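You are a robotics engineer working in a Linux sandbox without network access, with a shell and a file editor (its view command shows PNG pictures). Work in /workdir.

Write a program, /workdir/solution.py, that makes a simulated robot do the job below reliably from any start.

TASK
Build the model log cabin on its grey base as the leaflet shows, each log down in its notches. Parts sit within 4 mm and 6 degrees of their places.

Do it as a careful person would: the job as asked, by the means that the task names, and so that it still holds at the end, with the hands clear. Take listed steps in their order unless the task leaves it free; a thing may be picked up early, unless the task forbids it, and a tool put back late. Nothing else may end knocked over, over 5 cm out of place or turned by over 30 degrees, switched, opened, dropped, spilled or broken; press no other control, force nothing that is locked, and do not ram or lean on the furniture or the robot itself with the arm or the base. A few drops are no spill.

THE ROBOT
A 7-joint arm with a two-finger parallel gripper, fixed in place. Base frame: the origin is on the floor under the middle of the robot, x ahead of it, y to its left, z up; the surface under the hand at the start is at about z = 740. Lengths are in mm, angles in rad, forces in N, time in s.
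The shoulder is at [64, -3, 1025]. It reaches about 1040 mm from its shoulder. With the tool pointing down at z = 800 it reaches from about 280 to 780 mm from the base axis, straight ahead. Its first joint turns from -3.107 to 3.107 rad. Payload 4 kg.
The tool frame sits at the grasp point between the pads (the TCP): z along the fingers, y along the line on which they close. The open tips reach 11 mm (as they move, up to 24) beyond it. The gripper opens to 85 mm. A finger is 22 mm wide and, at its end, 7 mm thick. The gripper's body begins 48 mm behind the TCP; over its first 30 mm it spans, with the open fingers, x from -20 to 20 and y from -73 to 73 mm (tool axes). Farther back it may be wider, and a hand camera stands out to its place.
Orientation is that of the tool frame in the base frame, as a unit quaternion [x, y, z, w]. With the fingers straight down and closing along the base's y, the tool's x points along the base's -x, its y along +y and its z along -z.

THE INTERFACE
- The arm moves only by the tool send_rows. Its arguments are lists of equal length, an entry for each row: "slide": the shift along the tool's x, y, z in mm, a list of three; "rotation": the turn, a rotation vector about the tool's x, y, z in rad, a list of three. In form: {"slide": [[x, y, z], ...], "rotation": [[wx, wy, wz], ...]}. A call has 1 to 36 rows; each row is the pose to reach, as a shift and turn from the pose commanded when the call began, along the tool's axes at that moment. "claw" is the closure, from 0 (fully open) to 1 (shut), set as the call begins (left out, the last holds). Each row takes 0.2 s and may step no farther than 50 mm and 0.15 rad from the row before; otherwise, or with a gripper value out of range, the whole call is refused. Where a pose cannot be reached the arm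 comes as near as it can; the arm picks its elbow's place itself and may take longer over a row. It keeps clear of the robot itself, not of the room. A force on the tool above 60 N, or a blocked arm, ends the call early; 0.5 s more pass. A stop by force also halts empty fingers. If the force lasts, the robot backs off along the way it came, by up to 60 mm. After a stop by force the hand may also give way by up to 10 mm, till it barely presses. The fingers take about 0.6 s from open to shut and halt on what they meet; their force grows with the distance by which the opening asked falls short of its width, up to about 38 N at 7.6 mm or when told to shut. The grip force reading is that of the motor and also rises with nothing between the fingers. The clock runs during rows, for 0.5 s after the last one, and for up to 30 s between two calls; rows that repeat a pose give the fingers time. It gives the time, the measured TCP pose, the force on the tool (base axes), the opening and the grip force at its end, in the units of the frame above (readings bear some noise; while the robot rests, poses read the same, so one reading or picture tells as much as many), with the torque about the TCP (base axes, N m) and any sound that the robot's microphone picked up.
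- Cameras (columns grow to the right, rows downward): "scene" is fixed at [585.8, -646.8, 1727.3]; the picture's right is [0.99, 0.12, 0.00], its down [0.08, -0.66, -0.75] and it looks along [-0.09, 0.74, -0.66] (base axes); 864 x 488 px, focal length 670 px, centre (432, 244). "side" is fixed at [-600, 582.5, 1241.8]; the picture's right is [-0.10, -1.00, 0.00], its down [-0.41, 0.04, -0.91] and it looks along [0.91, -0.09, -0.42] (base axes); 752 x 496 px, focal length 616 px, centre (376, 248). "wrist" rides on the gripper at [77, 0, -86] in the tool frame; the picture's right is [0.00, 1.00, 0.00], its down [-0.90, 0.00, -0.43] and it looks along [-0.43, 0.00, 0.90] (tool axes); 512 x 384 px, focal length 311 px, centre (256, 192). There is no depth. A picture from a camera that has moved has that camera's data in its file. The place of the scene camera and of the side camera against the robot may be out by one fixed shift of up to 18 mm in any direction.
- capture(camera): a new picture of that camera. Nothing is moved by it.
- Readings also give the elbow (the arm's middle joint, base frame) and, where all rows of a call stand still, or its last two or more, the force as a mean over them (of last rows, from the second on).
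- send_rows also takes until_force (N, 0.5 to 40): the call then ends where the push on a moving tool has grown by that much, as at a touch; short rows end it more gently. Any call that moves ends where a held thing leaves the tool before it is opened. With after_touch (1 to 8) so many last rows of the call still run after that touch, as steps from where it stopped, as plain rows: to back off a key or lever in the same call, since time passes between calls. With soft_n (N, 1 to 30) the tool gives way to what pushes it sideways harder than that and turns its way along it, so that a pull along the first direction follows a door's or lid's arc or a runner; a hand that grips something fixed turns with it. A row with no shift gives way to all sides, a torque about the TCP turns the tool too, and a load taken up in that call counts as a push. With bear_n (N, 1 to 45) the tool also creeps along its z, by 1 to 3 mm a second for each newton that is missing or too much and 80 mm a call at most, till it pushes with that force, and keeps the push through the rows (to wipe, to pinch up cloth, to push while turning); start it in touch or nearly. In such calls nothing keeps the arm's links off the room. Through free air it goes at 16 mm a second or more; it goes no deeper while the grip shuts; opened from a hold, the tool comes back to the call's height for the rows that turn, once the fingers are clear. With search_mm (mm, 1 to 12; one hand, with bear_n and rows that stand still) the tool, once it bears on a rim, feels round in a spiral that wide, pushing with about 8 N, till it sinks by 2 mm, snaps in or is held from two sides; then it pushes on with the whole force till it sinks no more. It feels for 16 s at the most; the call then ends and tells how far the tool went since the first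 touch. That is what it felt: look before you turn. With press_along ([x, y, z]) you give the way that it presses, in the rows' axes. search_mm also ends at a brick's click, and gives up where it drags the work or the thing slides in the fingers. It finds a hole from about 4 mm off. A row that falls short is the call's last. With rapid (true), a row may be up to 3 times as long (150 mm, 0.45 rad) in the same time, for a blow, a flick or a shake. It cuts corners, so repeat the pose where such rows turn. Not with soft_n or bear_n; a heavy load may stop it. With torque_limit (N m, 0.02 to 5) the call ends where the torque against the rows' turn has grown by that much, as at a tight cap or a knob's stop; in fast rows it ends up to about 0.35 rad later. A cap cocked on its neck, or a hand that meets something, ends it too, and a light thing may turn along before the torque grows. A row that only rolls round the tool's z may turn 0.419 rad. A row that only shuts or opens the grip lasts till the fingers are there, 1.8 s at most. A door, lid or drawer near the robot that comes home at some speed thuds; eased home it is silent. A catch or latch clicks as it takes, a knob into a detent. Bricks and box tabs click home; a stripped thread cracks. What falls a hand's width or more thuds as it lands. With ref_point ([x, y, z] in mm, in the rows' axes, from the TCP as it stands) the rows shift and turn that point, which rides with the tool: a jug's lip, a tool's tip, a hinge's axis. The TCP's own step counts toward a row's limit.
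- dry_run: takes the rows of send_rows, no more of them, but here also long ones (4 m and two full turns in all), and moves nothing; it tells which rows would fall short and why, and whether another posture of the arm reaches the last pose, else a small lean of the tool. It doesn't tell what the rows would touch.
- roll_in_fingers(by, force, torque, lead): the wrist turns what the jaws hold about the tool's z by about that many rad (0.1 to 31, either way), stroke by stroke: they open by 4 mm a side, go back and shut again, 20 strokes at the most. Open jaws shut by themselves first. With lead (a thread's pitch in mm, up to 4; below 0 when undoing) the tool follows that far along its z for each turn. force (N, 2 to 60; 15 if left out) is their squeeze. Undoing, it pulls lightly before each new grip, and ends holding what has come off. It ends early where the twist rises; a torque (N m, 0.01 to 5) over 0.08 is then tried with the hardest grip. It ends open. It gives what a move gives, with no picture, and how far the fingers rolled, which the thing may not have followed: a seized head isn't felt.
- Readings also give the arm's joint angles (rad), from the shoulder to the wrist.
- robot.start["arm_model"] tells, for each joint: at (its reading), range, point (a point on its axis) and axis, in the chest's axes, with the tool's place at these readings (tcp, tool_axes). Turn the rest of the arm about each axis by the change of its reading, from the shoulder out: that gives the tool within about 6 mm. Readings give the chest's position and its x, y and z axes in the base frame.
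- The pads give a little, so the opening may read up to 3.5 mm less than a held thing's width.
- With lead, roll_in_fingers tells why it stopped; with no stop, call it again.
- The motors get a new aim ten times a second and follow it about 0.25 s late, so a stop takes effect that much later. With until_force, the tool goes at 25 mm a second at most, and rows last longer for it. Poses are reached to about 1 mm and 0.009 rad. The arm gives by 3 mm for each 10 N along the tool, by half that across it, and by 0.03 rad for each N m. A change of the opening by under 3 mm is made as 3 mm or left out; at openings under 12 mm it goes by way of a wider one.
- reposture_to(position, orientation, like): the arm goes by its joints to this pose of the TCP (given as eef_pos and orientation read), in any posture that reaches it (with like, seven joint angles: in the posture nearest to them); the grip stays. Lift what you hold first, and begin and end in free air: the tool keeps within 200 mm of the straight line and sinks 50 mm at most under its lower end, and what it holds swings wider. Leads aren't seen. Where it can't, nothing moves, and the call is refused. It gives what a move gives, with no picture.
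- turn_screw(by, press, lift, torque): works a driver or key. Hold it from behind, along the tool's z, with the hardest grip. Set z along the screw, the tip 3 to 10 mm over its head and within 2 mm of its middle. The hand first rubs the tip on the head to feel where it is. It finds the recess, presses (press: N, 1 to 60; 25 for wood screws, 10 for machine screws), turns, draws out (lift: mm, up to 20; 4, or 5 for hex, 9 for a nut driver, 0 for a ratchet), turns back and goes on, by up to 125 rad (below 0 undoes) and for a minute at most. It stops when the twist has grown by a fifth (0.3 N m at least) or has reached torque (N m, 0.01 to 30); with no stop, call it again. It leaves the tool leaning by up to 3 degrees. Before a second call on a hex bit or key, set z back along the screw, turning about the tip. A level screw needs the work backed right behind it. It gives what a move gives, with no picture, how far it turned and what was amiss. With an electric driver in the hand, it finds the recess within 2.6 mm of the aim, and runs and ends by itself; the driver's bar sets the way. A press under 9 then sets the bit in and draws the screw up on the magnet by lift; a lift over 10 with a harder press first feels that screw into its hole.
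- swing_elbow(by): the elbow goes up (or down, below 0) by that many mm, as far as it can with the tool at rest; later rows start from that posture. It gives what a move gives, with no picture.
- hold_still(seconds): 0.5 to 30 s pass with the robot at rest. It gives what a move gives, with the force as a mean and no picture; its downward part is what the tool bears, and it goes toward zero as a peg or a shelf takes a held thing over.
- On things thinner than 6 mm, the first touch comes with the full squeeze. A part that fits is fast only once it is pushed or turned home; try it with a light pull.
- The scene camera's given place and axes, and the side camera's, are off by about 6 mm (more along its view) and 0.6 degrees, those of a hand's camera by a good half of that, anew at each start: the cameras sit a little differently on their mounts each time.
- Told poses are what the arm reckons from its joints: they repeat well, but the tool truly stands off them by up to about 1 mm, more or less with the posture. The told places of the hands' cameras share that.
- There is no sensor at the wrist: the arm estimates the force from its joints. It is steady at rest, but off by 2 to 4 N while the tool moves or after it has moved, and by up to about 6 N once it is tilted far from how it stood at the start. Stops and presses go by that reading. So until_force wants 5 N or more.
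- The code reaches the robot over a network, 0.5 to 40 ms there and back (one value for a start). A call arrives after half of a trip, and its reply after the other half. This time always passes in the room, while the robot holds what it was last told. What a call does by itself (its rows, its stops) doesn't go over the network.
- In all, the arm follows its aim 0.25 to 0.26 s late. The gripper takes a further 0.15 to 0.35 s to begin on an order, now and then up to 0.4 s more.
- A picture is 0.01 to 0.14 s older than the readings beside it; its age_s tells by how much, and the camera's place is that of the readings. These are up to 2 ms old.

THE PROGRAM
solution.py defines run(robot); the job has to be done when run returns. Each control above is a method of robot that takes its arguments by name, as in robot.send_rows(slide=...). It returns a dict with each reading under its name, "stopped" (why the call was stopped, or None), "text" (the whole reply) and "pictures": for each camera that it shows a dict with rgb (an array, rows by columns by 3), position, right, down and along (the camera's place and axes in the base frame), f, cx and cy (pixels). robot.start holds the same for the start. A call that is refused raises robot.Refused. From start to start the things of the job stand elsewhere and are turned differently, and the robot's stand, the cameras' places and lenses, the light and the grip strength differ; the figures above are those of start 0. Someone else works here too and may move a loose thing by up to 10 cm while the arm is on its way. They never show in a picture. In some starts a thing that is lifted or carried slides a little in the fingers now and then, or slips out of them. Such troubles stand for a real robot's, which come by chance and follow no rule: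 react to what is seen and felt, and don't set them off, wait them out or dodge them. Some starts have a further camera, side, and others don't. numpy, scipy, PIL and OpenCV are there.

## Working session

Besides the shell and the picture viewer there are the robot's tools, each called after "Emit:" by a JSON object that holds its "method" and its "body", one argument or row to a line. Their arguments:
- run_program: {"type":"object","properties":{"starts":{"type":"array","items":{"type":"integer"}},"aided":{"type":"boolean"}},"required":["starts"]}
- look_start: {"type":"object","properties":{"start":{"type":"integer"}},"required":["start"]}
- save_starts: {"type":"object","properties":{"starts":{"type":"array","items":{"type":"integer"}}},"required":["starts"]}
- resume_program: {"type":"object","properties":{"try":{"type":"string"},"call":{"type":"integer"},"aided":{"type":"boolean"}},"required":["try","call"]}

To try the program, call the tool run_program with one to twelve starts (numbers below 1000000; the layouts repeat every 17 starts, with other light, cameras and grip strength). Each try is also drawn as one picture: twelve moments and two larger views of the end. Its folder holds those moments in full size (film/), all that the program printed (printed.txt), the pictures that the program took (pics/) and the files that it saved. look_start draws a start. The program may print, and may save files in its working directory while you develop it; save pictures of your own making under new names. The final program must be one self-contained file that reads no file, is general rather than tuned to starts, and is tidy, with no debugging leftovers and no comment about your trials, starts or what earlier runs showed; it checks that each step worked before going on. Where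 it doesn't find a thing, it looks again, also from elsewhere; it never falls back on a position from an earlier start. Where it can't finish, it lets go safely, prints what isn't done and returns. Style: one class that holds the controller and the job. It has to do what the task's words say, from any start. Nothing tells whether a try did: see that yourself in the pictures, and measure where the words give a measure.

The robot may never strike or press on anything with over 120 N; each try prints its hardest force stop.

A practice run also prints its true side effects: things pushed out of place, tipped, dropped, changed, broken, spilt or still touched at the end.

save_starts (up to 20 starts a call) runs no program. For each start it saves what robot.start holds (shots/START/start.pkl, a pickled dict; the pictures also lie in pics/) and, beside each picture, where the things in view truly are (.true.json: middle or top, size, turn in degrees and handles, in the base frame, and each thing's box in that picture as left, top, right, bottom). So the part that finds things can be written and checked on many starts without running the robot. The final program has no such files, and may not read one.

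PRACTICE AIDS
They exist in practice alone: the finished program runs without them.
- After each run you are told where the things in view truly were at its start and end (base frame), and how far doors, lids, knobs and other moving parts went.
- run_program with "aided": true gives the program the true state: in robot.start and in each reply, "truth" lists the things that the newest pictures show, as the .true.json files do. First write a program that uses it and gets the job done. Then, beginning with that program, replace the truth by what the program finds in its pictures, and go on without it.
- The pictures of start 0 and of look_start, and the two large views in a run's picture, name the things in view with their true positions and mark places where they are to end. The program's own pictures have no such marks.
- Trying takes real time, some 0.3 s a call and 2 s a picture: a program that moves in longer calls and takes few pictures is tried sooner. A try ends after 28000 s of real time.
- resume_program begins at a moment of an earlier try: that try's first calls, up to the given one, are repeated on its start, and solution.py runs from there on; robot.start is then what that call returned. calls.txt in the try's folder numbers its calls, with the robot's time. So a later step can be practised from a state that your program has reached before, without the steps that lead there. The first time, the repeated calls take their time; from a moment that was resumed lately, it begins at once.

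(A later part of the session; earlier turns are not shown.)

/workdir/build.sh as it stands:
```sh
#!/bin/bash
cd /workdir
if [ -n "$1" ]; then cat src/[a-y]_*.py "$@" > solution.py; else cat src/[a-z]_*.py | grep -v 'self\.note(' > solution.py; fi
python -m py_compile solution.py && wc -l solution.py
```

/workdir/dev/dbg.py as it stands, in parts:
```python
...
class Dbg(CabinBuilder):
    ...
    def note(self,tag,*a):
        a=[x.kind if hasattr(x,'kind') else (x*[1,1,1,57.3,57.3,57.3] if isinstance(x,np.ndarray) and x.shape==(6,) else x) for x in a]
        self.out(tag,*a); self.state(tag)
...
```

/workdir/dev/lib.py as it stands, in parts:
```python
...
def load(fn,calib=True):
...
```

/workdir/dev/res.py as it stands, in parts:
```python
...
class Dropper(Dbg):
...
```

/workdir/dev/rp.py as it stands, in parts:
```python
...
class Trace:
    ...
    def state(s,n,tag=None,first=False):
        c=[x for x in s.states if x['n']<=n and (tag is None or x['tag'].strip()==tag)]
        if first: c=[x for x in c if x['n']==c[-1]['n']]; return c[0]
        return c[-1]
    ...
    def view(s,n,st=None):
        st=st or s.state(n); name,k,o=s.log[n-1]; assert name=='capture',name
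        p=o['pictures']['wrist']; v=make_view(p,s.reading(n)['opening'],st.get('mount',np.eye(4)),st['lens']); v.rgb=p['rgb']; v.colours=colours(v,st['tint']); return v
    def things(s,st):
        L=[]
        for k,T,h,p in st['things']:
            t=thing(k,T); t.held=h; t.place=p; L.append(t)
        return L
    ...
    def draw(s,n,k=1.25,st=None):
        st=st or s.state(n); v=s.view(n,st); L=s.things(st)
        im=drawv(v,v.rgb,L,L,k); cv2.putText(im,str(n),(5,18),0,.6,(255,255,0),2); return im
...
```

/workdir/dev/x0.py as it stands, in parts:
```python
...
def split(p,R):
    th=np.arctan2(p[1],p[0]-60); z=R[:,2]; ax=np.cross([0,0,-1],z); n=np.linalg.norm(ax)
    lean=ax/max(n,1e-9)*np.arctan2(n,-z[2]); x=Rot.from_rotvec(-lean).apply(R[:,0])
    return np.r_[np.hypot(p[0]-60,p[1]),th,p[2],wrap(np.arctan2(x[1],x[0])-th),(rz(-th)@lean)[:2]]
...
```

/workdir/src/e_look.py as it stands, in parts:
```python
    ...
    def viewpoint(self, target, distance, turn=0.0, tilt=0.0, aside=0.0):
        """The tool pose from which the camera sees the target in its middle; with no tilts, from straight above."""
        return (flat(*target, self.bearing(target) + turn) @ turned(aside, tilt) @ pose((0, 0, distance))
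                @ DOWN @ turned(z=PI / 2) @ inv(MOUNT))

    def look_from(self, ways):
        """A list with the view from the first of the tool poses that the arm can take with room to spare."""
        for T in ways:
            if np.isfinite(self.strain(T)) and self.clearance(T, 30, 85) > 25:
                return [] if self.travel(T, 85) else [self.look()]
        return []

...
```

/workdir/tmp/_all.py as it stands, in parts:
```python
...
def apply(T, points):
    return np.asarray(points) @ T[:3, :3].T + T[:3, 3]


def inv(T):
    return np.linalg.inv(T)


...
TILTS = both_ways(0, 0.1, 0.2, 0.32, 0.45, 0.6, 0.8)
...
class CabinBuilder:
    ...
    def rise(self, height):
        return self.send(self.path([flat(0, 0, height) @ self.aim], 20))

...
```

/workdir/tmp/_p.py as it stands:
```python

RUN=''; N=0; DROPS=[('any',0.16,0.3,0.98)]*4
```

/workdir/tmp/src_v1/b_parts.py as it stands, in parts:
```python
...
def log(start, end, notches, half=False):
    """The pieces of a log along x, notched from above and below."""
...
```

```bash
cd /workdir/dev && cat rp.py | head -70; grep -n -A70 "grip chimney" ../runs/027_start117/log.txt | cut -c1-170 | head -90; sed -n 418,445p ../runs/027_start117/calls.txt | cut -c1-200
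```

```text
from lib import *
class Trace:
    def __init__(s,run):
        s.start,s.log,s.states=pickle.load(open(sorted(glob.glob(f'/workdir/runs/{run}*/trace.pkl'))[0],'rb'))
    def state(s,n,tag=None,first=False):
        c=[x for x in s.states if x['n']<=n and (tag is None or x['tag'].strip()==tag)]
        if first: c=[x for x in c if x['n']==c[-1]['n']]; return c[0]
        return c[-1]
    def reading(s,n):
        for name,k,o in s.log[:n][::-1]:
            if 'opening' in o and name!='capture': return o
        return s.start
    def view(s,n,st=None):
        st=st or s.state(n); name,k,o=s.log[n-1]; assert name=='capture',name
        p=o['pictures']['wrist']; v=make_view(p,s.reading(n)['opening'],st.get('mount',np.eye(4)),st['lens']); v.rgb=p['rgb']; v.colours=colours(v,st['tint']); return v
    def things(s,st):
        L=[]
        for k,T,h,p in st['things']:
            t=thing(k,T); t.held=h; t.place=p; L.append(t)
        return L
    def builder(s,n,st=None):
        st=st or s.state(n); b=CabinBuilder(Record(start=s.start)); b.lens,b.tint,b.level,b.outline=st['lens'],st['tint'],st['level'],st['outline']
        b.things=s.things(st); b.base=next(x for x in b.things if x.kind=='base'); b.reading=s.reading(n); b.aim=b.tool()
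        h=[x for x in b.things if x.held]
        if h: b.held=Record(part=h[0],seat=st['seat'],taken=st['seat'],width=st.get('width') or 22)
        b.bearings=st.get('bearings')
        for sl,(i,m) in zip(b.slots,st.get('slots',[])): sl.part=None if i is None else b.things[i]; sl.meant=m
        return b
    def draw(s,n,k=1.25,st=None):
        st=st or s.state(n); v=s.view(n,st); L=s.things(st)
        im=drawv(v,v.rgb,L,L,k); cv2.putText(im,str(n),(5,18),0,.6,(255,255,0),2); return im
if __name__=='__main__':
    t=Trace(sys.argv[1]); ims=[t.draw(int(n),float(sys.argv[2])) for n in sys.argv[3:]]
    c=2 if len(ims)>1 else 1
    while len(ims)%c: ims.append(ims[0]*0)
    cv2.imwrite('/workdir/tmp/o.png',np.vstack([np.hstack(ims[i:i+c]) for i in range(0,len(ims),c)])[...,::-1])
280:421 745s grip chimney True 0.2 0.0 32
281-427 749s    send None err [ 0.32  0.05  0.15 -0.02 -0.34  0.  ] F [-2.0, 0.8, 1.1] open 22.0
282-429 750s  held 0.79 [ 0.01  0.54 -0.64  0.58  0.09 -0.01]
283-431 754s  held 0.78 [ 0.01 -0.03  0.    0.   -0.01 -0.  ]
284-431 754s  cabin [ 0.03  0.26  0.14 -0.01  0.03  0.01] 0.69 185
285-433 756s  held 0.71 [ 0.01 -0.02 -0.01  0.   -0.01 -0.  ]
286-433 757s  cabin [-0.1  -0.13  0.09 -0.01  0.03  0.01] 0.71 176
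287-434 760s    send stopped in row 6: the force on the tool chang err [-0.59 -0.26 -9.34 -0.04  0.29 -0.05] F [-0.6, -0.5, 0.4] open 22.0
288-435 760s  held 0.75 [ 0.02 -0.02 -0.    0.   -0.02  0.  ]
289-435 760s  down 0.0 0.0 9.13 9.12 9.19
290-438 763s  held 0.73 [ 0.01 -0.   -0.    0.01 -0.   -0.  ]
291-438 764s  cabin [-0.12 -0.02  0.04 -0.    0.03  0.  ] 0.71 176
292-439 767s    send stopped in row 6: the force on the tool chang err [-0.18 -0.53 -9.    0.07  0.28 -0.04] F [-2.6, 0.0, 1.5] open 22.0
293-440 767s  held 0.64 [ 0.04  0.24  0.05 -0.01 -0.03 -0.  ]
294-440 767s  down 1.1 0.0 9.03 9.07 9.15
295-443 770s  held 0.69 [ 0.01  0.09  0.02 -0.01 -0.01  0.  ]
296-443 770s  cabin [-0.15 -0.01  0.1  -0.    0.03 -0.  ] 0.71 179
297-444 773s    send stopped in row 6: the force on the tool chang err [-0.27  0.17 -9.28  0.28 -0.17  0.05] F [-1.3, -0.2, 1.8] open 22.0
298-445 774s  held 0.73 [ 0.01  0.24  0.05 -0.01  0.    0.  ]
299-445 774s  down -1.1 0.0 9.15 9.19 9.27
300-448 776s  held 0.71 [-0.   -0.1   0.2  -0.57 -0.01  0.01]
301-448 777s  cabin [-0.19 -0.01  0.1  -0.01  0.02  0.03] 0.72 178
302-449 780s    send stopped in row 6: the force on the tool chang err [-0.06 -0.08 -9.27 -0.2   0.2  -0.01] F [-1.5, -1.2, 0.8] open 22.0
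303-450 780s  held 0.71 [ 0.03  0.24  0.05 -0.01 -0.   -0.  ]
304-450 780s  down 0.0 1.2 9.36 9.2 9.3
305-453 783s  held 0.8 [ 0.   -0.13  0.26 -0.54  0.01  0.01]
306-453 783s  cabin [-0.18 -0.22  0.1   0.01  0.02 -0.02] 0.72 176
307-454 786s    send stopped in row 6: the force on the tool chang err [-0.49 -0.29 -9.51 -0.21  0.05 -0.04] F [-1.2, -0.4, 1.7] open 22.0
308-455 787s  held 0.76 [ 0.05  0.26  0.05 -0.01 -0.03 -0.  ]
309-455 787s  down 0.0 -1.2 9.4 9.18 9.27
310-458 790s  held 0.73 [ 0.01 -0.11  0.23 -0.52 -0.01  0.01]
311-458 790s  cabin [ 0.    0.03 -0.01 -0.01  0.03 -0.01] 0.73 178
312-459 793s    send stopped in row 6: the force on the tool chang err [ 0.05 -0.58 -9.29 -0.2   0.13 -0.06] F [-2.1, 0.1, 2.2] open 22.0
313-460 794s  held 0.61 [ 0.03  0.23  0.05 -0.02 -0.01  0.  ]
314-460 794s  down 1.1 1.2 9.43 9.25 9.34
315-463 796s  held 0.72 [ 0.04  0.2   0.05 -0.02 -0.04 -0.  ]
316-463 797s  cabin [ 0.01 -0.    0.11 -0.01  0.03 -0.  ] 0.72 179
317-464 800s    send stopped in row 6: the force on the tool chang err [-0.06 -0.08 -9.06  0.11  0.31  0.05] F [-2.1, 1.1, 1.5] open 22.0
318-465 800s  held 0.76 [ 0.03  0.25  0.05 -0.01 -0.02 -0.  ]
319-465 800s  down 1.1 -1.2 9.09 9.08 9.16
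320-468 803s  held 0.7 [ 0.02  0.19  0.05 -0.02 -0.02  0.  ]
321-468 803s  cabin [ 0.03  0.15  0.04 -0.02  0.04  0.01] 0.73 177
322-469 806s    send stopped in row 6: the force on the tool chang err [-1.25  0.17 -9.01  0.08  0.3   0.07] F [-1.2, -0.2, 1.9] open 22.0
323-470 807s  held 0.73 [ 0.03  0.25  0.05 -0.01 -0.01 -0.  ]
324-470 807s  down -1.1 1.2 9.18 9.18 9.25
325-473 810s  held 0.75 [ 0.02  0.19  0.05 -0.02 -0.02 -0.  ]
326-473 810s  cabin [ 0.03 -0.07  0.05 -0.01  0.03 -0.02] 0.73 176
327-474 813s    send stopped in row 6: the force on the tool chang err [-0.94  0.42 -9.15  0.09  0.31  0.05] F [-0.6, 0.7, 1.7] open 22.0
328-475 813s  held 0.76 [ 0.05  0.25  0.05 -0.01 -0.03 -0.  ]
329-475 813s  down -1.1 -1.2 9.37 9.36 9.44
330-478 816s  held 0.67 [ 0.02  0.19  0.05 -0.02 -0.02  0.  ]
331-478 816s  cabin [-0.08  0.07 -0.06 -0.01  0.03 -0.01] 0.73 178
332-479 819s    send stopped in row 6: the force on the tool chang err [-0.16  0.84 -9.04  0.1   0.65  0.04] F [-0.9, -0.9, 0.4] open 22.0
333-480 819s  held 0.63 [ 0.03  0.25  0.06 -0.01 -0.01 -0.  ]
334-480 819s  down 2.2 0.0 8.99 8.97 9.13
335-483 822s  held 0.64 [ 0.02  0.24  0.06 -0.01 -0.   -0.  ]
336-483 823s  cabin [-0.05 -0.11  0.07  0.01  0.03  0.02] 0.73 174
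337-484 826s    send stopped in row 6: the force on the tool chang err [ 0.4  -0.33 -9.08 -0.17 -0.03 -0.04] F [-1.5, -0.3, 1.7] open 22.0
338-485 827s  held 0.74 [ 0.02  0.25  0.06 -0.01  0.   -0.  ]
339-485 827s  down -2.2 0.0 9.29 9.28 9.31
340-488 829s  held 0.66 [ 0.01  0.2   0.05 -0.02 -0.01  0.  ]
341-488 830s  cabin [-0.08  0.17 -0.07 -0.01  0.03 -0.02] 0.73 176
342-489 832s    send stopped in row 6: the force on the tool chang err [-0.48  0.25 -8.78 -0.04  0.31  0.04] F [-0.5, 0.5, -0.3] open 22.0
343-490 833s  held 0.63 [ 0.04  0.26  0.06 -0.01 -0.02 -0.  ]
344-490 833s  down 2.2 1.2 9.11 9.11 9.19
345-493 835s  held 0.69 [ 0.02  0.23  0.06 -0.02 -0.02 -0.  ]
346-493 836s  cabin [ 0.17 -0.19  0.06  0.    0.05  0.02] 0.73 177
347-495 839s  held 0.75 [-0.    0.31  0.06  0.    0.    0.  ]
348-495 839s  down 2.2 -1.2 -0.89 -0.89 -0.84
349-498 842s  cabin [-0.02 -0.2   0.08  0.01  0.02 -0.04] 0.71 214
350-498 843s sits chimney 0.61 [ 0.24 -0.   -0.02  0.54 -0.15  0.64] 0.16
418 729.4 s capture
419 730.9 s send_rows
420 732.8 s send_rows
421 732.8 s capture
422 738.2 s send_rows
423 738.2 s capture
424 740.3 s send_rows
425 740.3 s capture
426 742.6 s send_rows
427 743.9 s send_rows
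428 745.1 s send_rows
429 745.1 s capture
430 750.3 s send_rows
431 750.3 s capture
432 752.5 s send_rows
433 752.5 s capture
434 754.8 s send_rows
435 754.8 s capture
436 755.8 s send_rows
437 756.7 s send_rows
438 756.8 s capture
439 759.0 s send_rows
440 759.0 s capture
441 760.0 s send_rows
442 761.0 s send_rows
443 761.0 s capture
444 763.3 s send_rows
445 763.3 s capture
```

```bash
cd /workdir/dev && python rp.py 027_start117 1.2 431 433 435 498
```

```text
(no output)
```

View /workdir/tmp/o.png

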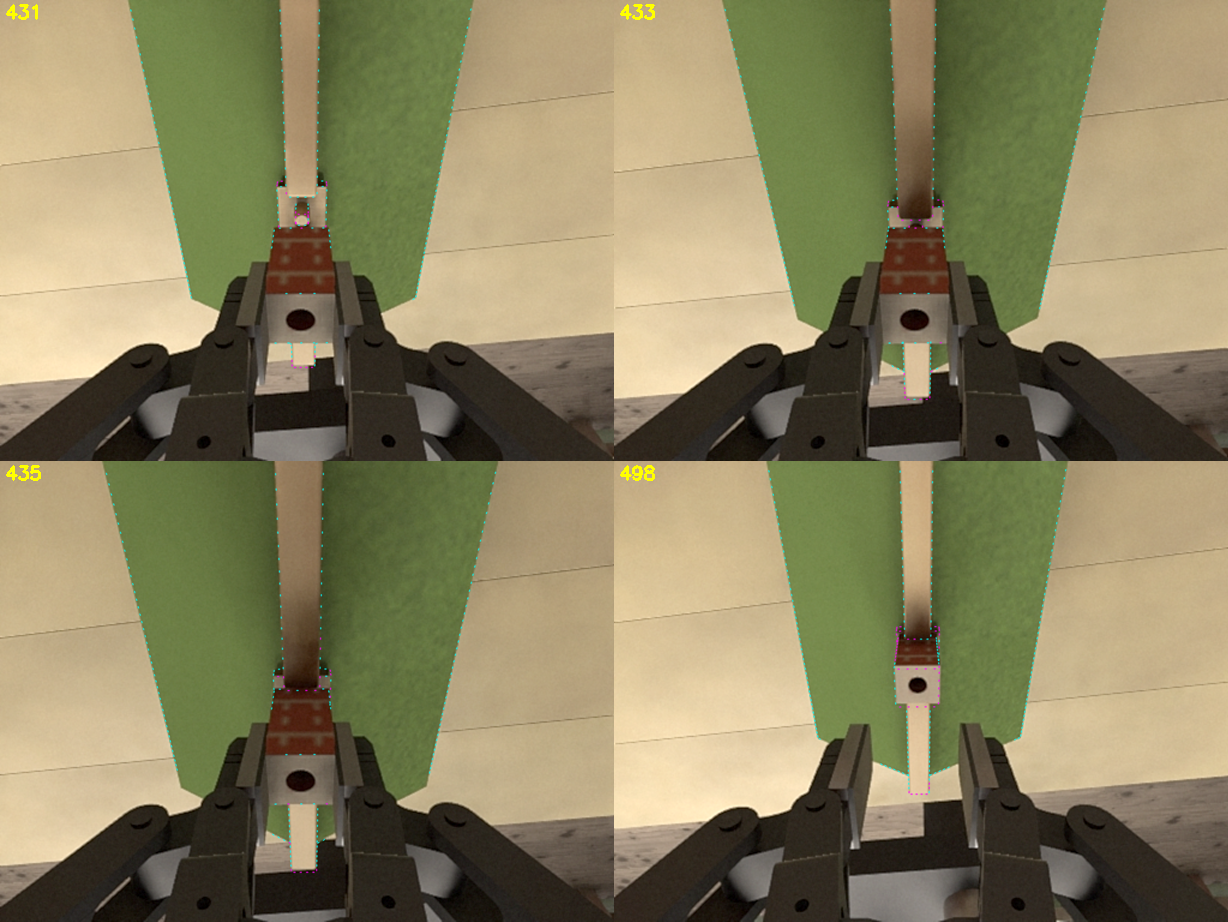

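```bash
cd /workdir/dev && cat > t60.py <<'EOF'
from rp import *
np.set_printoptions(precision=2,suppress=True)
import re
for run in sys.argv[1:]:
    t=Trace(run)
    lines=open(glob.glob(f'/workdir/runs/{run}*/log.txt')[0]).read().split('\n')
    g=[i for i,l in enumerate(lines) if 'grip chimney' in l]
    if not g: continue
    downs=[(int(l.split()[0]),l) for l in lines[g[0]:] if ' down ' in l]
    last=t.states[-1]; L=t.things(last); ch=[x for x in L if x.kind=='chimney'][0]; roof=[x for x in L if x.kind=='roof'][0]
    print(run,'final chimney in roof frame',(inv(roof.T)@ch.T)[:3,3])
    for n,l in downs:
        st=t.state(n); v=t.view(n,st); P=v.hand.T@st['seat']
        bottom=min([apply(P,(0,0,s*20)) for s in(1,-1)],key=lambda p:p[2])
        tx=inv(roof.T)[:3,:3]@v.hand.T[:3,0]
        print('  ',l[:60].ljust(50),apply(inv(roof.T),bottom),'tool x in roof',tx)
EOF
python t60.py 027_start117 027_start102 027_start106 027_start111 027_start113 027_start116 027_start118 026_start3 026_start10 026_start2 026_start6 026_start7 026_start12
```

```text
027_start117 final chimney in roof frame [-0.22 -0.22 75.7 ]
   435 760s  down 0.0 0.0 9.13 9.12 9.19              [ 0.4   0.28 64.83] tool x in roof [-1.   -0.   -0.09]
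   440 767s  down 1.1 0.0 9.03 9.07 9.15              [ 1.09  0.1  64.72] tool x in roof [-1.   -0.   -0.09]
   445 774s  down -1.1 0.0 9.15 9.19 9.27             [-0.62  0.21 64.9 ] tool x in roof [-1.  -0.  -0.1]
   450 780s  down 0.0 1.2 9.36 9.2 9.3                [-0.14  1.68 64.92] tool x in roof [-0.99 -0.   -0.1 ]
   455 787s  down 0.0 -1.2 9.4 9.18 9.27              [ 0.16 -0.95 64.89] tool x in roof [-0.99 -0.   -0.1 ]
   460 794s  down 1.1 1.2 9.43 9.25 9.34              [ 0.54  1.08 64.86] tool x in roof [-0.99 -0.   -0.1 ]
   465 800s  down 1.1 -1.2 9.09 9.08 9.16             [-0.17 -1.3  64.81] tool x in roof [-1.   -0.   -0.09]
   470 807s  down -1.1 1.2 9.18 9.18 9.25             [-0.9   1.8  64.83] tool x in roof [-1.   -0.   -0.09]
   475 813s  down -1.1 -1.2 9.37 9.36 9.44            [-1.37 -1.11 65.02] tool x in roof [-1.   -0.   -0.09]
   480 819s  down 2.2 0.0 8.99 8.97 9.13              [ 1.42  1.19 64.53] tool x in roof [-1.   -0.   -0.08]
   485 827s  down -2.2 0.0 9.29 9.28 9.31             [-3.45  0.1  64.97] tool x in roof [-1.  -0.  -0.1]
   490 833s  down 2.2 1.2 9.11 9.11 9.19              [ 1.48  1.59 64.65] tool x in roof [-1.   -0.   -0.09]
   495 839s  down 2.2 -1.2 -0.89 -0.89 -0.84          [ 2.58 -0.5  54.79] tool x in roof [-1.  -0.  -0.1]
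027_start102 final chimney in roof frame [ 0.5 -0.6 75.7]
   403 653s  down 0.0 0.0 0.07 0.07 0.12              [ 0.56 -0.06 55.87] tool x in roof [ 0.01 -1.   -0.  ]
027_start106 final chimney in roof frame [ 0.18 -0.7  75.7 ]
   409 699s  down 0.0 0.0 0.08 0.09 0.11              [-0.01  0.15 55.74] tool x in roof [ 0. -1. -0.]
027_start111 final chimney in roof frame [-0.18 -0.58 75.7 ]
   400 640s  down 0.0 0.0 0.16 0.16 0.21              [-0.14  0.15 55.93] tool x in roof [-0.  -1.   0.1]
027_start113 final chimney in roof frame [-0.14 -0.74 75.7 ]
   405 642s  down 0.0 0.0 -0.01 0.18 0.46             [-0.09 -0.83 55.68] tool x in roof [-0.   -1.   -0.01]
027_start116 final chimney in roof frame [ 0.21  0.26 75.7 ]
   414 729s  down 0.0 0.0 -0.16 -0.16 -0.12           [-0.61  0.14 55.65] tool x in roof [ 1.   -0.   -0.01]
027_start118 final chimney in roof frame [ 0.36  0.15 75.7 ]
   390 643s  down 0.0 0.0 -0.74 -0.24 -0.17           [ 0.    0.06 55.58] tool x in roof [-0.   -0.98  0.2 ]
026_start3 final chimney in roof frame [ 0.01  0.32 75.7 ]
   584 898s  down 0.0 0.0 9.82 9.83 9.96              [-0.13 -0.61 65.43] tool x in roof [ 1. -0.  0.]
   589 902s  down 1.1 0.0 9.83 9.83 9.89              [ 1.4   0.47 65.63] tool x in roof [ 1. -0. -0.]
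   594 906s  down -1.1 0.0 -0.07 -0.27 -0.13          [-1.55  0.19 55.45] tool x in roof [ 1.   -0.   -0.01]
026_start10 final chimney in roof frame [-0.32  0.65 75.7 ]
   547 858s  down 0.0 0.0 14.4 13.67 14.73            [ 0.5   1.95 69.26] tool x in roof [-0.    0.59  0.81]
   552 863s  down 1.1 0.0 13.4 13.45 13.54            [ 1.57 -0.07 69.14] tool x in roof [-0.    0.66  0.75]
   557 868s  down -1.1 0.0 2.75 2.83 3.07             [-0.35 -1.65 58.53] tool x in roof [0.   0.64 0.77]
026_start2 final chimney in roof frame [ 0.43  0.88 75.7 ]
   528 762s  down 0.0 0.0 -0.55 -0.85 -0.63           [ 0.61  0.25 55.05] tool x in roof [0. 1. 0.]
026_start6 final chimney in roof frame [-0.46  0.58 75.7 ]
026_start7 final chimney in roof frame [ 0.29  0.27 75.7 ]
   656 1077s  down 0.0 0.0 -0.19 -0.18 -0.07          [-0.02  0.25 55.31] tool x in roof [-0.  1. -0.]
026_start12 final chimney in roof frame [-0.39 -1.01 75.7 ]
   583 908s  down 0.0 0.0 0.2 0.2 0.25                [-0.53 -0.68 55.78] tool x in roof [-0. -1.  0.]
```

```bash
cd /workdir/dev && cat > t61.py <<'EOF'
from rp import *
t=Trace(sys.argv[1]); ims=[]
for n in map(int,sys.argv[2:]):
    im=t.draw(n,4.0); c=im[130*4:310*4,195*4:310*4].copy(); cv2.putText(c,str(n),(5,18),0,.6,(255,255,0),2); ims.append(c)
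cv2.imwrite('/workdir/tmp/o.png',np.hstack(ims)[...,::-1])
EOF
python t61.py 027_start117 431 435 495 498
```

```text
(no output)
```

View /workdir/tmp/o.png

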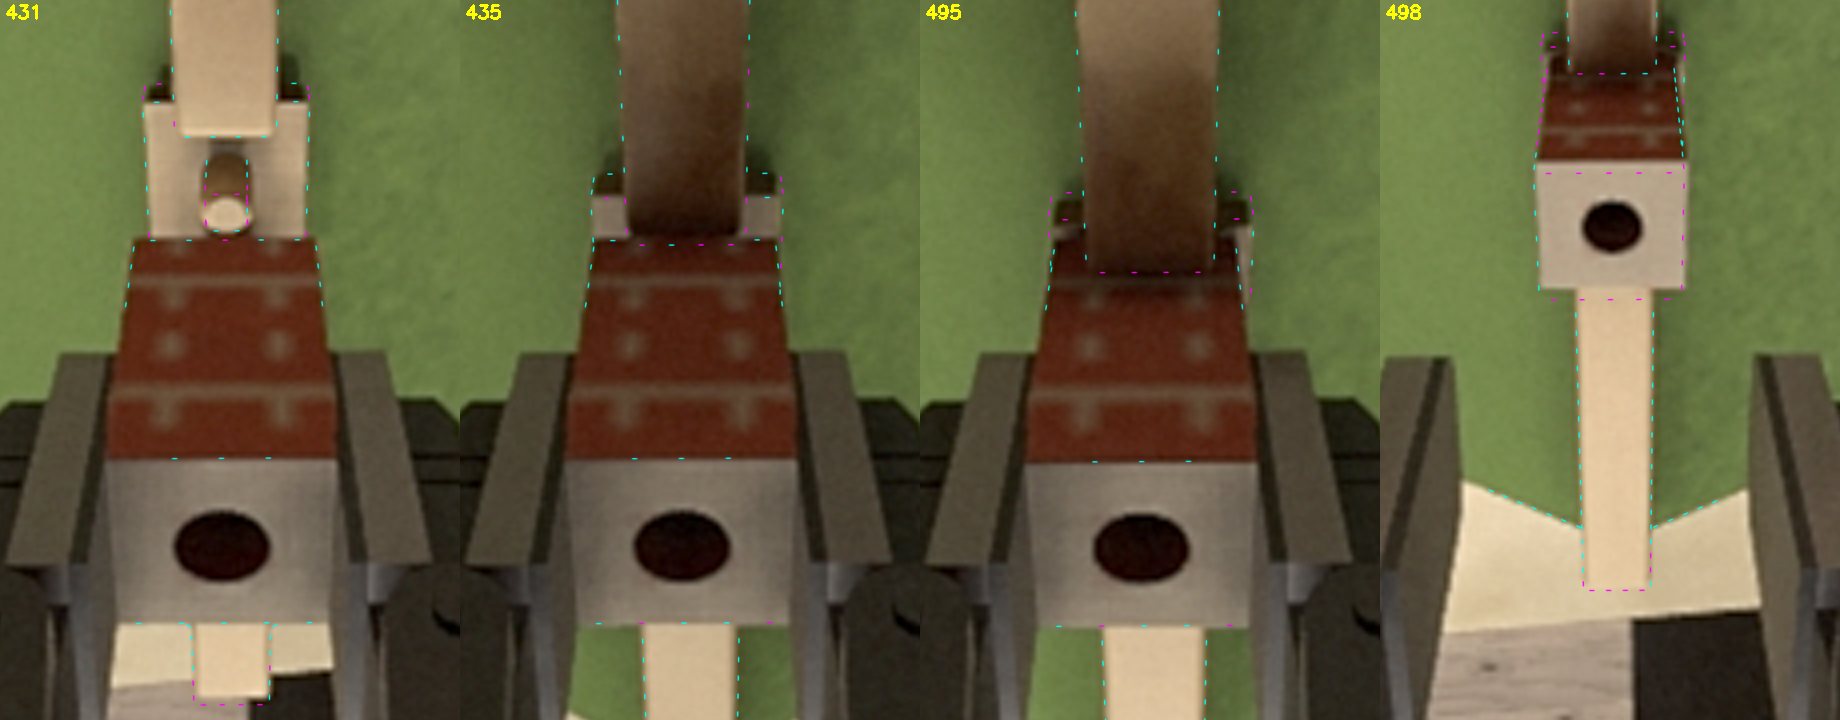

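```bash
cd /workdir/dev && cat > t62.py <<'EOF'
import glob,re,sys,collections,numpy as np
D=collections.defaultdict(list)
for f in sorted(glob.glob('/workdir/runs/02[2-7]*/log.txt'))+sorted(glob.glob('/workdir/runs/019*/log.txt')):
    kind=None; stop=False
    for l in open(f):
        m=re.match(r'\d+ \d+s grip (.*?) (True|False|PERCH)',l)
        if m: kind=m.group(1)
        if 'send stopped' in l: stop=True; sl=l
        if ' cabin ' in l: stop=False
        if ' down ' in l:
            w=l.split(); D[kind].append((float(w[-3]),float(w[-2]),stop))
for k,v in D.items():
    a=np.array(v); lo=a[a[:,1]<4]
    print(k,len(a),'stops among low',int(lo[:,2].sum()),'of',len(lo),'tool at stops',np.round(np.median(lo[lo[:,2]>0,0]),2) if lo[:,2].any() else None,'tool at none',np.round(np.median(lo[lo[:,2]==0,0]),2),'high:',np.round(a[a[:,1]>=4,1],1)[:30])
EOF
python t62.py; cat ../res.sh; cat dbg.py; ls ../runs/027_start117; python - <<'EOF'
import json,glob
d=json.load(open(sorted(glob.glob('/workdir/shots/0/pics/*scene.true.json'))[0]))
for t in (d if isinstance(d,list) else d.get('things',d)):
    if any(k in str(t.get('name')) for k in ('roof','chim','gable','beam')): print(t)
EOF
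```

```text
door 23 stops among low 0 of 23 tool at stops None tool at none 0.31 high: []
cross log 133 stops among low 0 of 133 tool at stops None tool at none 0.54 high: []
short log 102 stops among low 1 of 90 tool at stops 0.19 tool at none 0.39 high: [23.7 22.7 20.8 23.1 21.  21.7 23.5 23.  23.3 30.6 30.1 30.7]
long log 88 stops among low 0 of 87 tool at stops None tool at none 0.23 high: [4.3]
gable 46 stops among low 0 of 43 tool at stops None tool at none 0.41 high: [29.4 13.4  9.5]
beam 21 stops among low 0 of 21 tool at stops None tool at none -0.13 high: []
roof 20 stops among low 0 of 20 tool at stops None tool at none 0.67 high: []
chimney 35 stops among low 0 of 19 tool at stops None tool at none -0.07 high: [13.7 13.4  9.8  9.8  9.1  9.1  9.2  9.2  9.2  9.2  9.1  9.2  9.4  9.
  9.3  9.1]
#!/bin/bash
# res.sh RUN N DROPS
printf "\nRUN='$1'; N=$2; DROPS=${3:-[]}\n" > /workdir/tmp/_p.py; /workdir/build.sh dev/dbg.py tmp/_p.py dev/res.py


import pickle, time, sys, traceback
np.set_printoptions(suppress=True, precision=2, linewidth=200)
class Spy:
    def __init__(s, r): s.r=r; s.start=r.start; s.Refused=r.Refused; s.n=0; s.log=[]
    def __getattr__(s, name):
        def call(**k):
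            o=getattr(s.r,name)(**k); s.n+=1; s.log.append((name,k,o)); return o
        return call
class Dbg(CabinBuilder):
    f=None
    def out(self,*a):
        if Dbg.f is None: Dbg.f=open('log.txt','w'); Dbg.t0=time.time(); Dbg.states=[]
        print(f'{self.robot.n} {time.time()-Dbg.t0:.0f}s',*[round(float(x),2) if isinstance(x,(float,np.floating)) else x for x in a],file=Dbg.f,flush=True)
    def judge(self, views, part):
        others = self.others(part)
        return agreement(views, part, others)[0] * max(contrast(views, part, others), 0)
    def state(self,tag):
        import copy
        Dbg.states.append(dict(n=self.robot.n,tag=tag,lens=self.lens,mount=self.mount,tint=self.tint,level=self.level,outline=self.outline,opening=self.reading['opening'],bearings=self.bearings,
            things=[(x.kind,x.T,bool(self.held) and x is self.held.part,x.place) for x in self.things],seat=self.held.seat if self.held else None,width=self.held.width if self.held else None,
            slots=[(next((i for i,x in enumerate(self.things) if x is s.part),None),getattr(s,'meant',None)) for s in self.slots]))
    def note(self,tag,*a):
        a=[x.kind if hasattr(x,'kind') else (x*[1,1,1,57.3,57.3,57.3] if isinstance(x,np.ndarray) and x.shape==(6,) else x) for x in a]
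        self.out(tag,*a); self.state(tag)
    def send(self, poses, opening=None, touching=False, **k):
        r=super().send(poses, opening, touching, **k); e=twist(inv(poses[-1])@self.tool())*[1,1,1,57.3,57.3,57.3]
        if r or norm(e[:3])>2.5 or opening==0: self.out('   send',r and r[:45],'err',e,'F',self.reading['ft_force'],'open',self.reading['opening'])
        snd=[l for l in self.reading['text'].splitlines() if 'sound' in l or 'heard' in l]
        if snd: self.out('   ',*snd)
        return r
    def confirm(self,views,part,*a):
        T=part.T; r=super().confirm(views,part,*a)
        if r is False or r and (apart(T,part.T)[0]>1.5 or apart(T,part.T)[1]>.05): self.note(' confirm',part,r,part.T[:3,3],twist(inv(T)@part.T),self.judge(views,part))
        return r
    def search(self,views):
        self.note('SEARCH',len(views),[k for k in KINDS if self.missing(k)]); super().search(views); self.note('searched',[k for k in KINDS if self.missing(k)])
    def forget(self,part):
        self.note('FORGET',part,part.T[:3,3]); super().forget(part)
    def raise_elbow(self):
        n=self.robot.n; e=self.reading['elbow'][2]; T=self.tool(); super().raise_elbow()
        if self.robot.n>n: self.out('  elbow',e,self.reading['elbow'][2],self.posture(self.aim).height,apart(T,self.tool())[0],self.reading['stopped'])
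    def work_on(self,slot):
        try: super().work_on(slot)
        except Exception:
            self.out(traceback.format_exc()); raise
    def find_missing(self):
        try: super().find_missing()
        except Exception:
            self.out(traceback.format_exc()); raise
    def put_aside(self,slot):
        self.note('ASIDE'); return super().put_aside(slot)
    def inspect(self):
        self.note('INSPECT'); return super().inspect()
    def shove(self,part):
        self.note('SHOVE'); return super().shove(part)
def run(robot):
    spy=Spy(robot); b=Dbg(spy); b.out('start')
    try: b.build()
    finally:
        b.state('end'); b.out('end',twist(b.lens)*[1,1,1,1e3,1e3,1e3],b.level,b.reading['t'],[s.kind for s in b.slots if not s.part][:1])
        pickle.dump((robot.start,spy.log,Dbg.states),open('trace.pkl','wb'))
calls.txt
film
film.png
log.txt
pics
printed.txt
solution.py
trace.pkl
```

```bash
cd /workdir && cat dev/res.py; tail -3 runs/027_start117/calls.txt; tail -3 runs/027_start117/log.txt
```

```text
DROPS=globals().get('DROPS',[])
class Dropper(Dbg):
    carrying=False
    def travel(self,end,opening=None):
        self.carrying=bool(self.held)
        try: return super().travel(end,opening)
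        finally: self.carrying=False
    def send(self,poses,opening=None,touching=False,**k):
        if self.carrying and self.held and DROPS and DROPS[0][0]=='any':
            import random,os
            if not hasattr(self,'rng'): self.rng=random.Random(os.getcwd())
            _,p,lo,hi=DROPS[0]
            if self.rng.random()<p and not getattr(self,'just',0): DROPS[0]=(self.held.part.kind,self.rng.uniform(lo,hi)); self.just=2
            else: self.just=max(getattr(self,'just',0)-1,0)
        if self.carrying and self.held and DROPS and DROPS[0][0]==self.held.part.kind:
            kind,frac=DROPS.pop(0)
            if frac is not None:
                n=max(1,int(len(poses)*frac)); r=super().send(poses[:n])
                if r: return r
                self.note('DROP',kind,(self.aim@self.held.seat)[:3,3])
                super().send(poses[n:n+2] or poses[-1:],self.held.width+12); super().send([self.aim]*2,0,True)
                return 'dropped' if self.reading['opening']<5 else super().send(poses[n+2:] or poses[-1:])
        return super().send(poses,opening,touching,**k)
def run(robot):
    spy=Spy(robot); states=[]
    if RUN:
        start,log,states=pickle.load(open(f'/workdir/runs/{RUN}/trace.pkl','rb')); spy.start=start; spy.log=log[:N]; spy.n=N
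    b=Dropper(spy); b.out('start')
    if RUN:
        Dbg.states=[s for s in states if s['n']<=N]; st=Dbg.states[-1]
        b.lens,b.tint,b.level,b.outline,b.bearings=[st[k] for k in('lens','tint','level','outline','bearings')]
        for k,T,h,p in st['things']:
            x=thing(k,T); x.place=p; b.things.append(x)
            if h: b.held=Record(part=x,seat=st['seat'],taken=st['seat'],width=st['width'])
        b.base=next(x for x in b.things if x.kind=='base')
        for sl,(i,m) in zip(b.slots,st['slots']): sl.part=None if i is None else b.things[i]; sl.meant=m
        b.reading=next(o for nm,k,o in spy.log[::-1] if nm!='capture'); b.look(); b.aim=b.tool(); b.take_stock=lambda:None
        if RUN<'023':
            V=[]; op=85
            for nm,k,o in log[:60]:
                if nm!='capture': op=o['opening']
                elif 'wrist' in o['pictures'] and op>80: V.append(make_view(o['pictures']['wrist'],op,b.mount,b.lens))
            tint=b.tint; b.find_table(V[:24]); b.tint=tint
    try: b.build()
    finally:
        b.state('end'); b.out('end',twist(b.lens)*[1,1,1,1e3,1e3,1e3],b.level,b.reading['t'],[s.kind for s in b.slots if not s.part][:1])
        pickle.dump((spy.start,spy.log,Dbg.states),open('trace.pkl','wb'))
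497 809.0 s send_rows
498 809.0 s capture
499 811.3 s send_rows
498 842s  cabin [-0.02 -0.2   0.08  0.01  0.02 -0.04] 0.71 214
498 843s sits chimney 0.61 [ 0.24 -0.   -0.02  0.54 -0.15  0.64] 0.16
499 843s end [ 1.76  2.83 -5.67  1.73  3.5   5.8 ] 739.16 811.3 []
```

```bash
cd /workdir && cat > tmp/_x.py <<'EOF'

def tour(self):
    top = self.base.T[:3, 3] + (0, 0, 150)
    self.rise(120)
    for tilt, aside in ((0.9, 0), (0.6, 0.6), (0, 0.9), (-0.3,0.7), (0, 0), (-0.3,-0.7), (0, -0.9), (0.6, -0.6), (1.1, 0.0), (0.9,0.5), (0.9,-0.5)):
        v = self.look_from(self.viewpoint(top, 220 + more, 0, tilt + lean, aside) for lean in TILTS[:5] for more in (0, 50))
        self.note('TOUR', len(v), tilt, aside)
Dropper.build = tour
EOF
printf "\nRUN='027_start117'; N=499; DROPS=[]\n" > tmp/_p.py; ./build.sh dev/dbg.py tmp/_p.py dev/res.py tmp/_x.py
```

```text
1880 solution.py
```

Emit:
{"method": "resume_program", "body": {
  "try": "027_start117",
  "call": 499,
  "aided": true
}}

```text
start 117: the program ran to its end; ended at 841 s after 20 calls; force stops 0; side effects: none; picture: runs/028_start117/film.png
truly, at the start (base frame, mm): cabin base middle [601.0, 27.0, 752.0], turned 173.0 degrees; cabin door middle [407.0, -11.0, 767.0], turned -100.0 degrees; cross log middle [406.0, 206.0, 751.0], turned -10.0 degrees; cross log middle [476.0, 283.0, 751.0], turned -2.0 degrees; long log middle [378.0, -246.0, 751.0], turned -87.0 degrees; short log middle [383.0, -421.0, 751.0], turned 54.0 degrees; short log middle [569.0, -328.0, 751.0], turned 147.0 degrees; cross log middle [396.0, 348.0, 751.0], turned -7.0 degrees; cross log middle [618.0, 453.0, 751.0], turned 2.0 degrees; long log middle [435.0, -200.0, 751.0], turned -90.0 degrees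; short log middle [323.0, -220.0, 751.0], turned -89.0 degrees; short log middle [559.0, -410.0, 751.0], turned 141.0 degrees; cross log middle [487.0, 563.0, 751.0], turned -169.0 degrees; cross log middle [429.0, 482.0, 751.0], turned 165.0 degrees; long log middle [483.0, -214.0, 751.0], turned -87.0 degrees; long log middle [753.0, -332.0, 751.0], turned -6.0 degrees
truly, at the end (base frame, mm): cabin base middle [601.0, 27.0, 752.0], turned 173.0 degrees; cabin door middle [606.0, 69.0, 781.0], turned 173.0 degrees; cross log middle [669.0, 12.0, 765.0], turned 83.0 degrees; cross log middle [530.0, 29.0, 765.0], turned 83.0 degrees; long log middle [607.0, 68.0, 820.0], turned -7.0 degrees; short log middle [665.0, 61.0, 798.0], turned -7.0 degrees; short log middle [547.0, 76.0, 776.0], turned 173.0 degrees; cross log middle [669.0, 11.0, 787.0], turned 83.0 degrees; cross log middle [530.0, 29.0, 787.0], turned 83.0 degrees; long log middle [594.0, -27.0, 798.0], turned -7.0 degrees; short log middle [664.0, 60.0, 776.0], turned -7.0 degrees; short log middle [547.0, 75.0, 798.0], turned 173.0 degrees; cross log middle [531.0, 29.0, 809.0], turned -97.0 degrees; cross log middle [670.0, 12.0, 809.0], turned -97.0 degrees; long log middle [594.0, -27.0, 776.0], turned -7.0 degrees; long log middle [595.0, -28.0, 820.0], turned -7.0 degrees
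```

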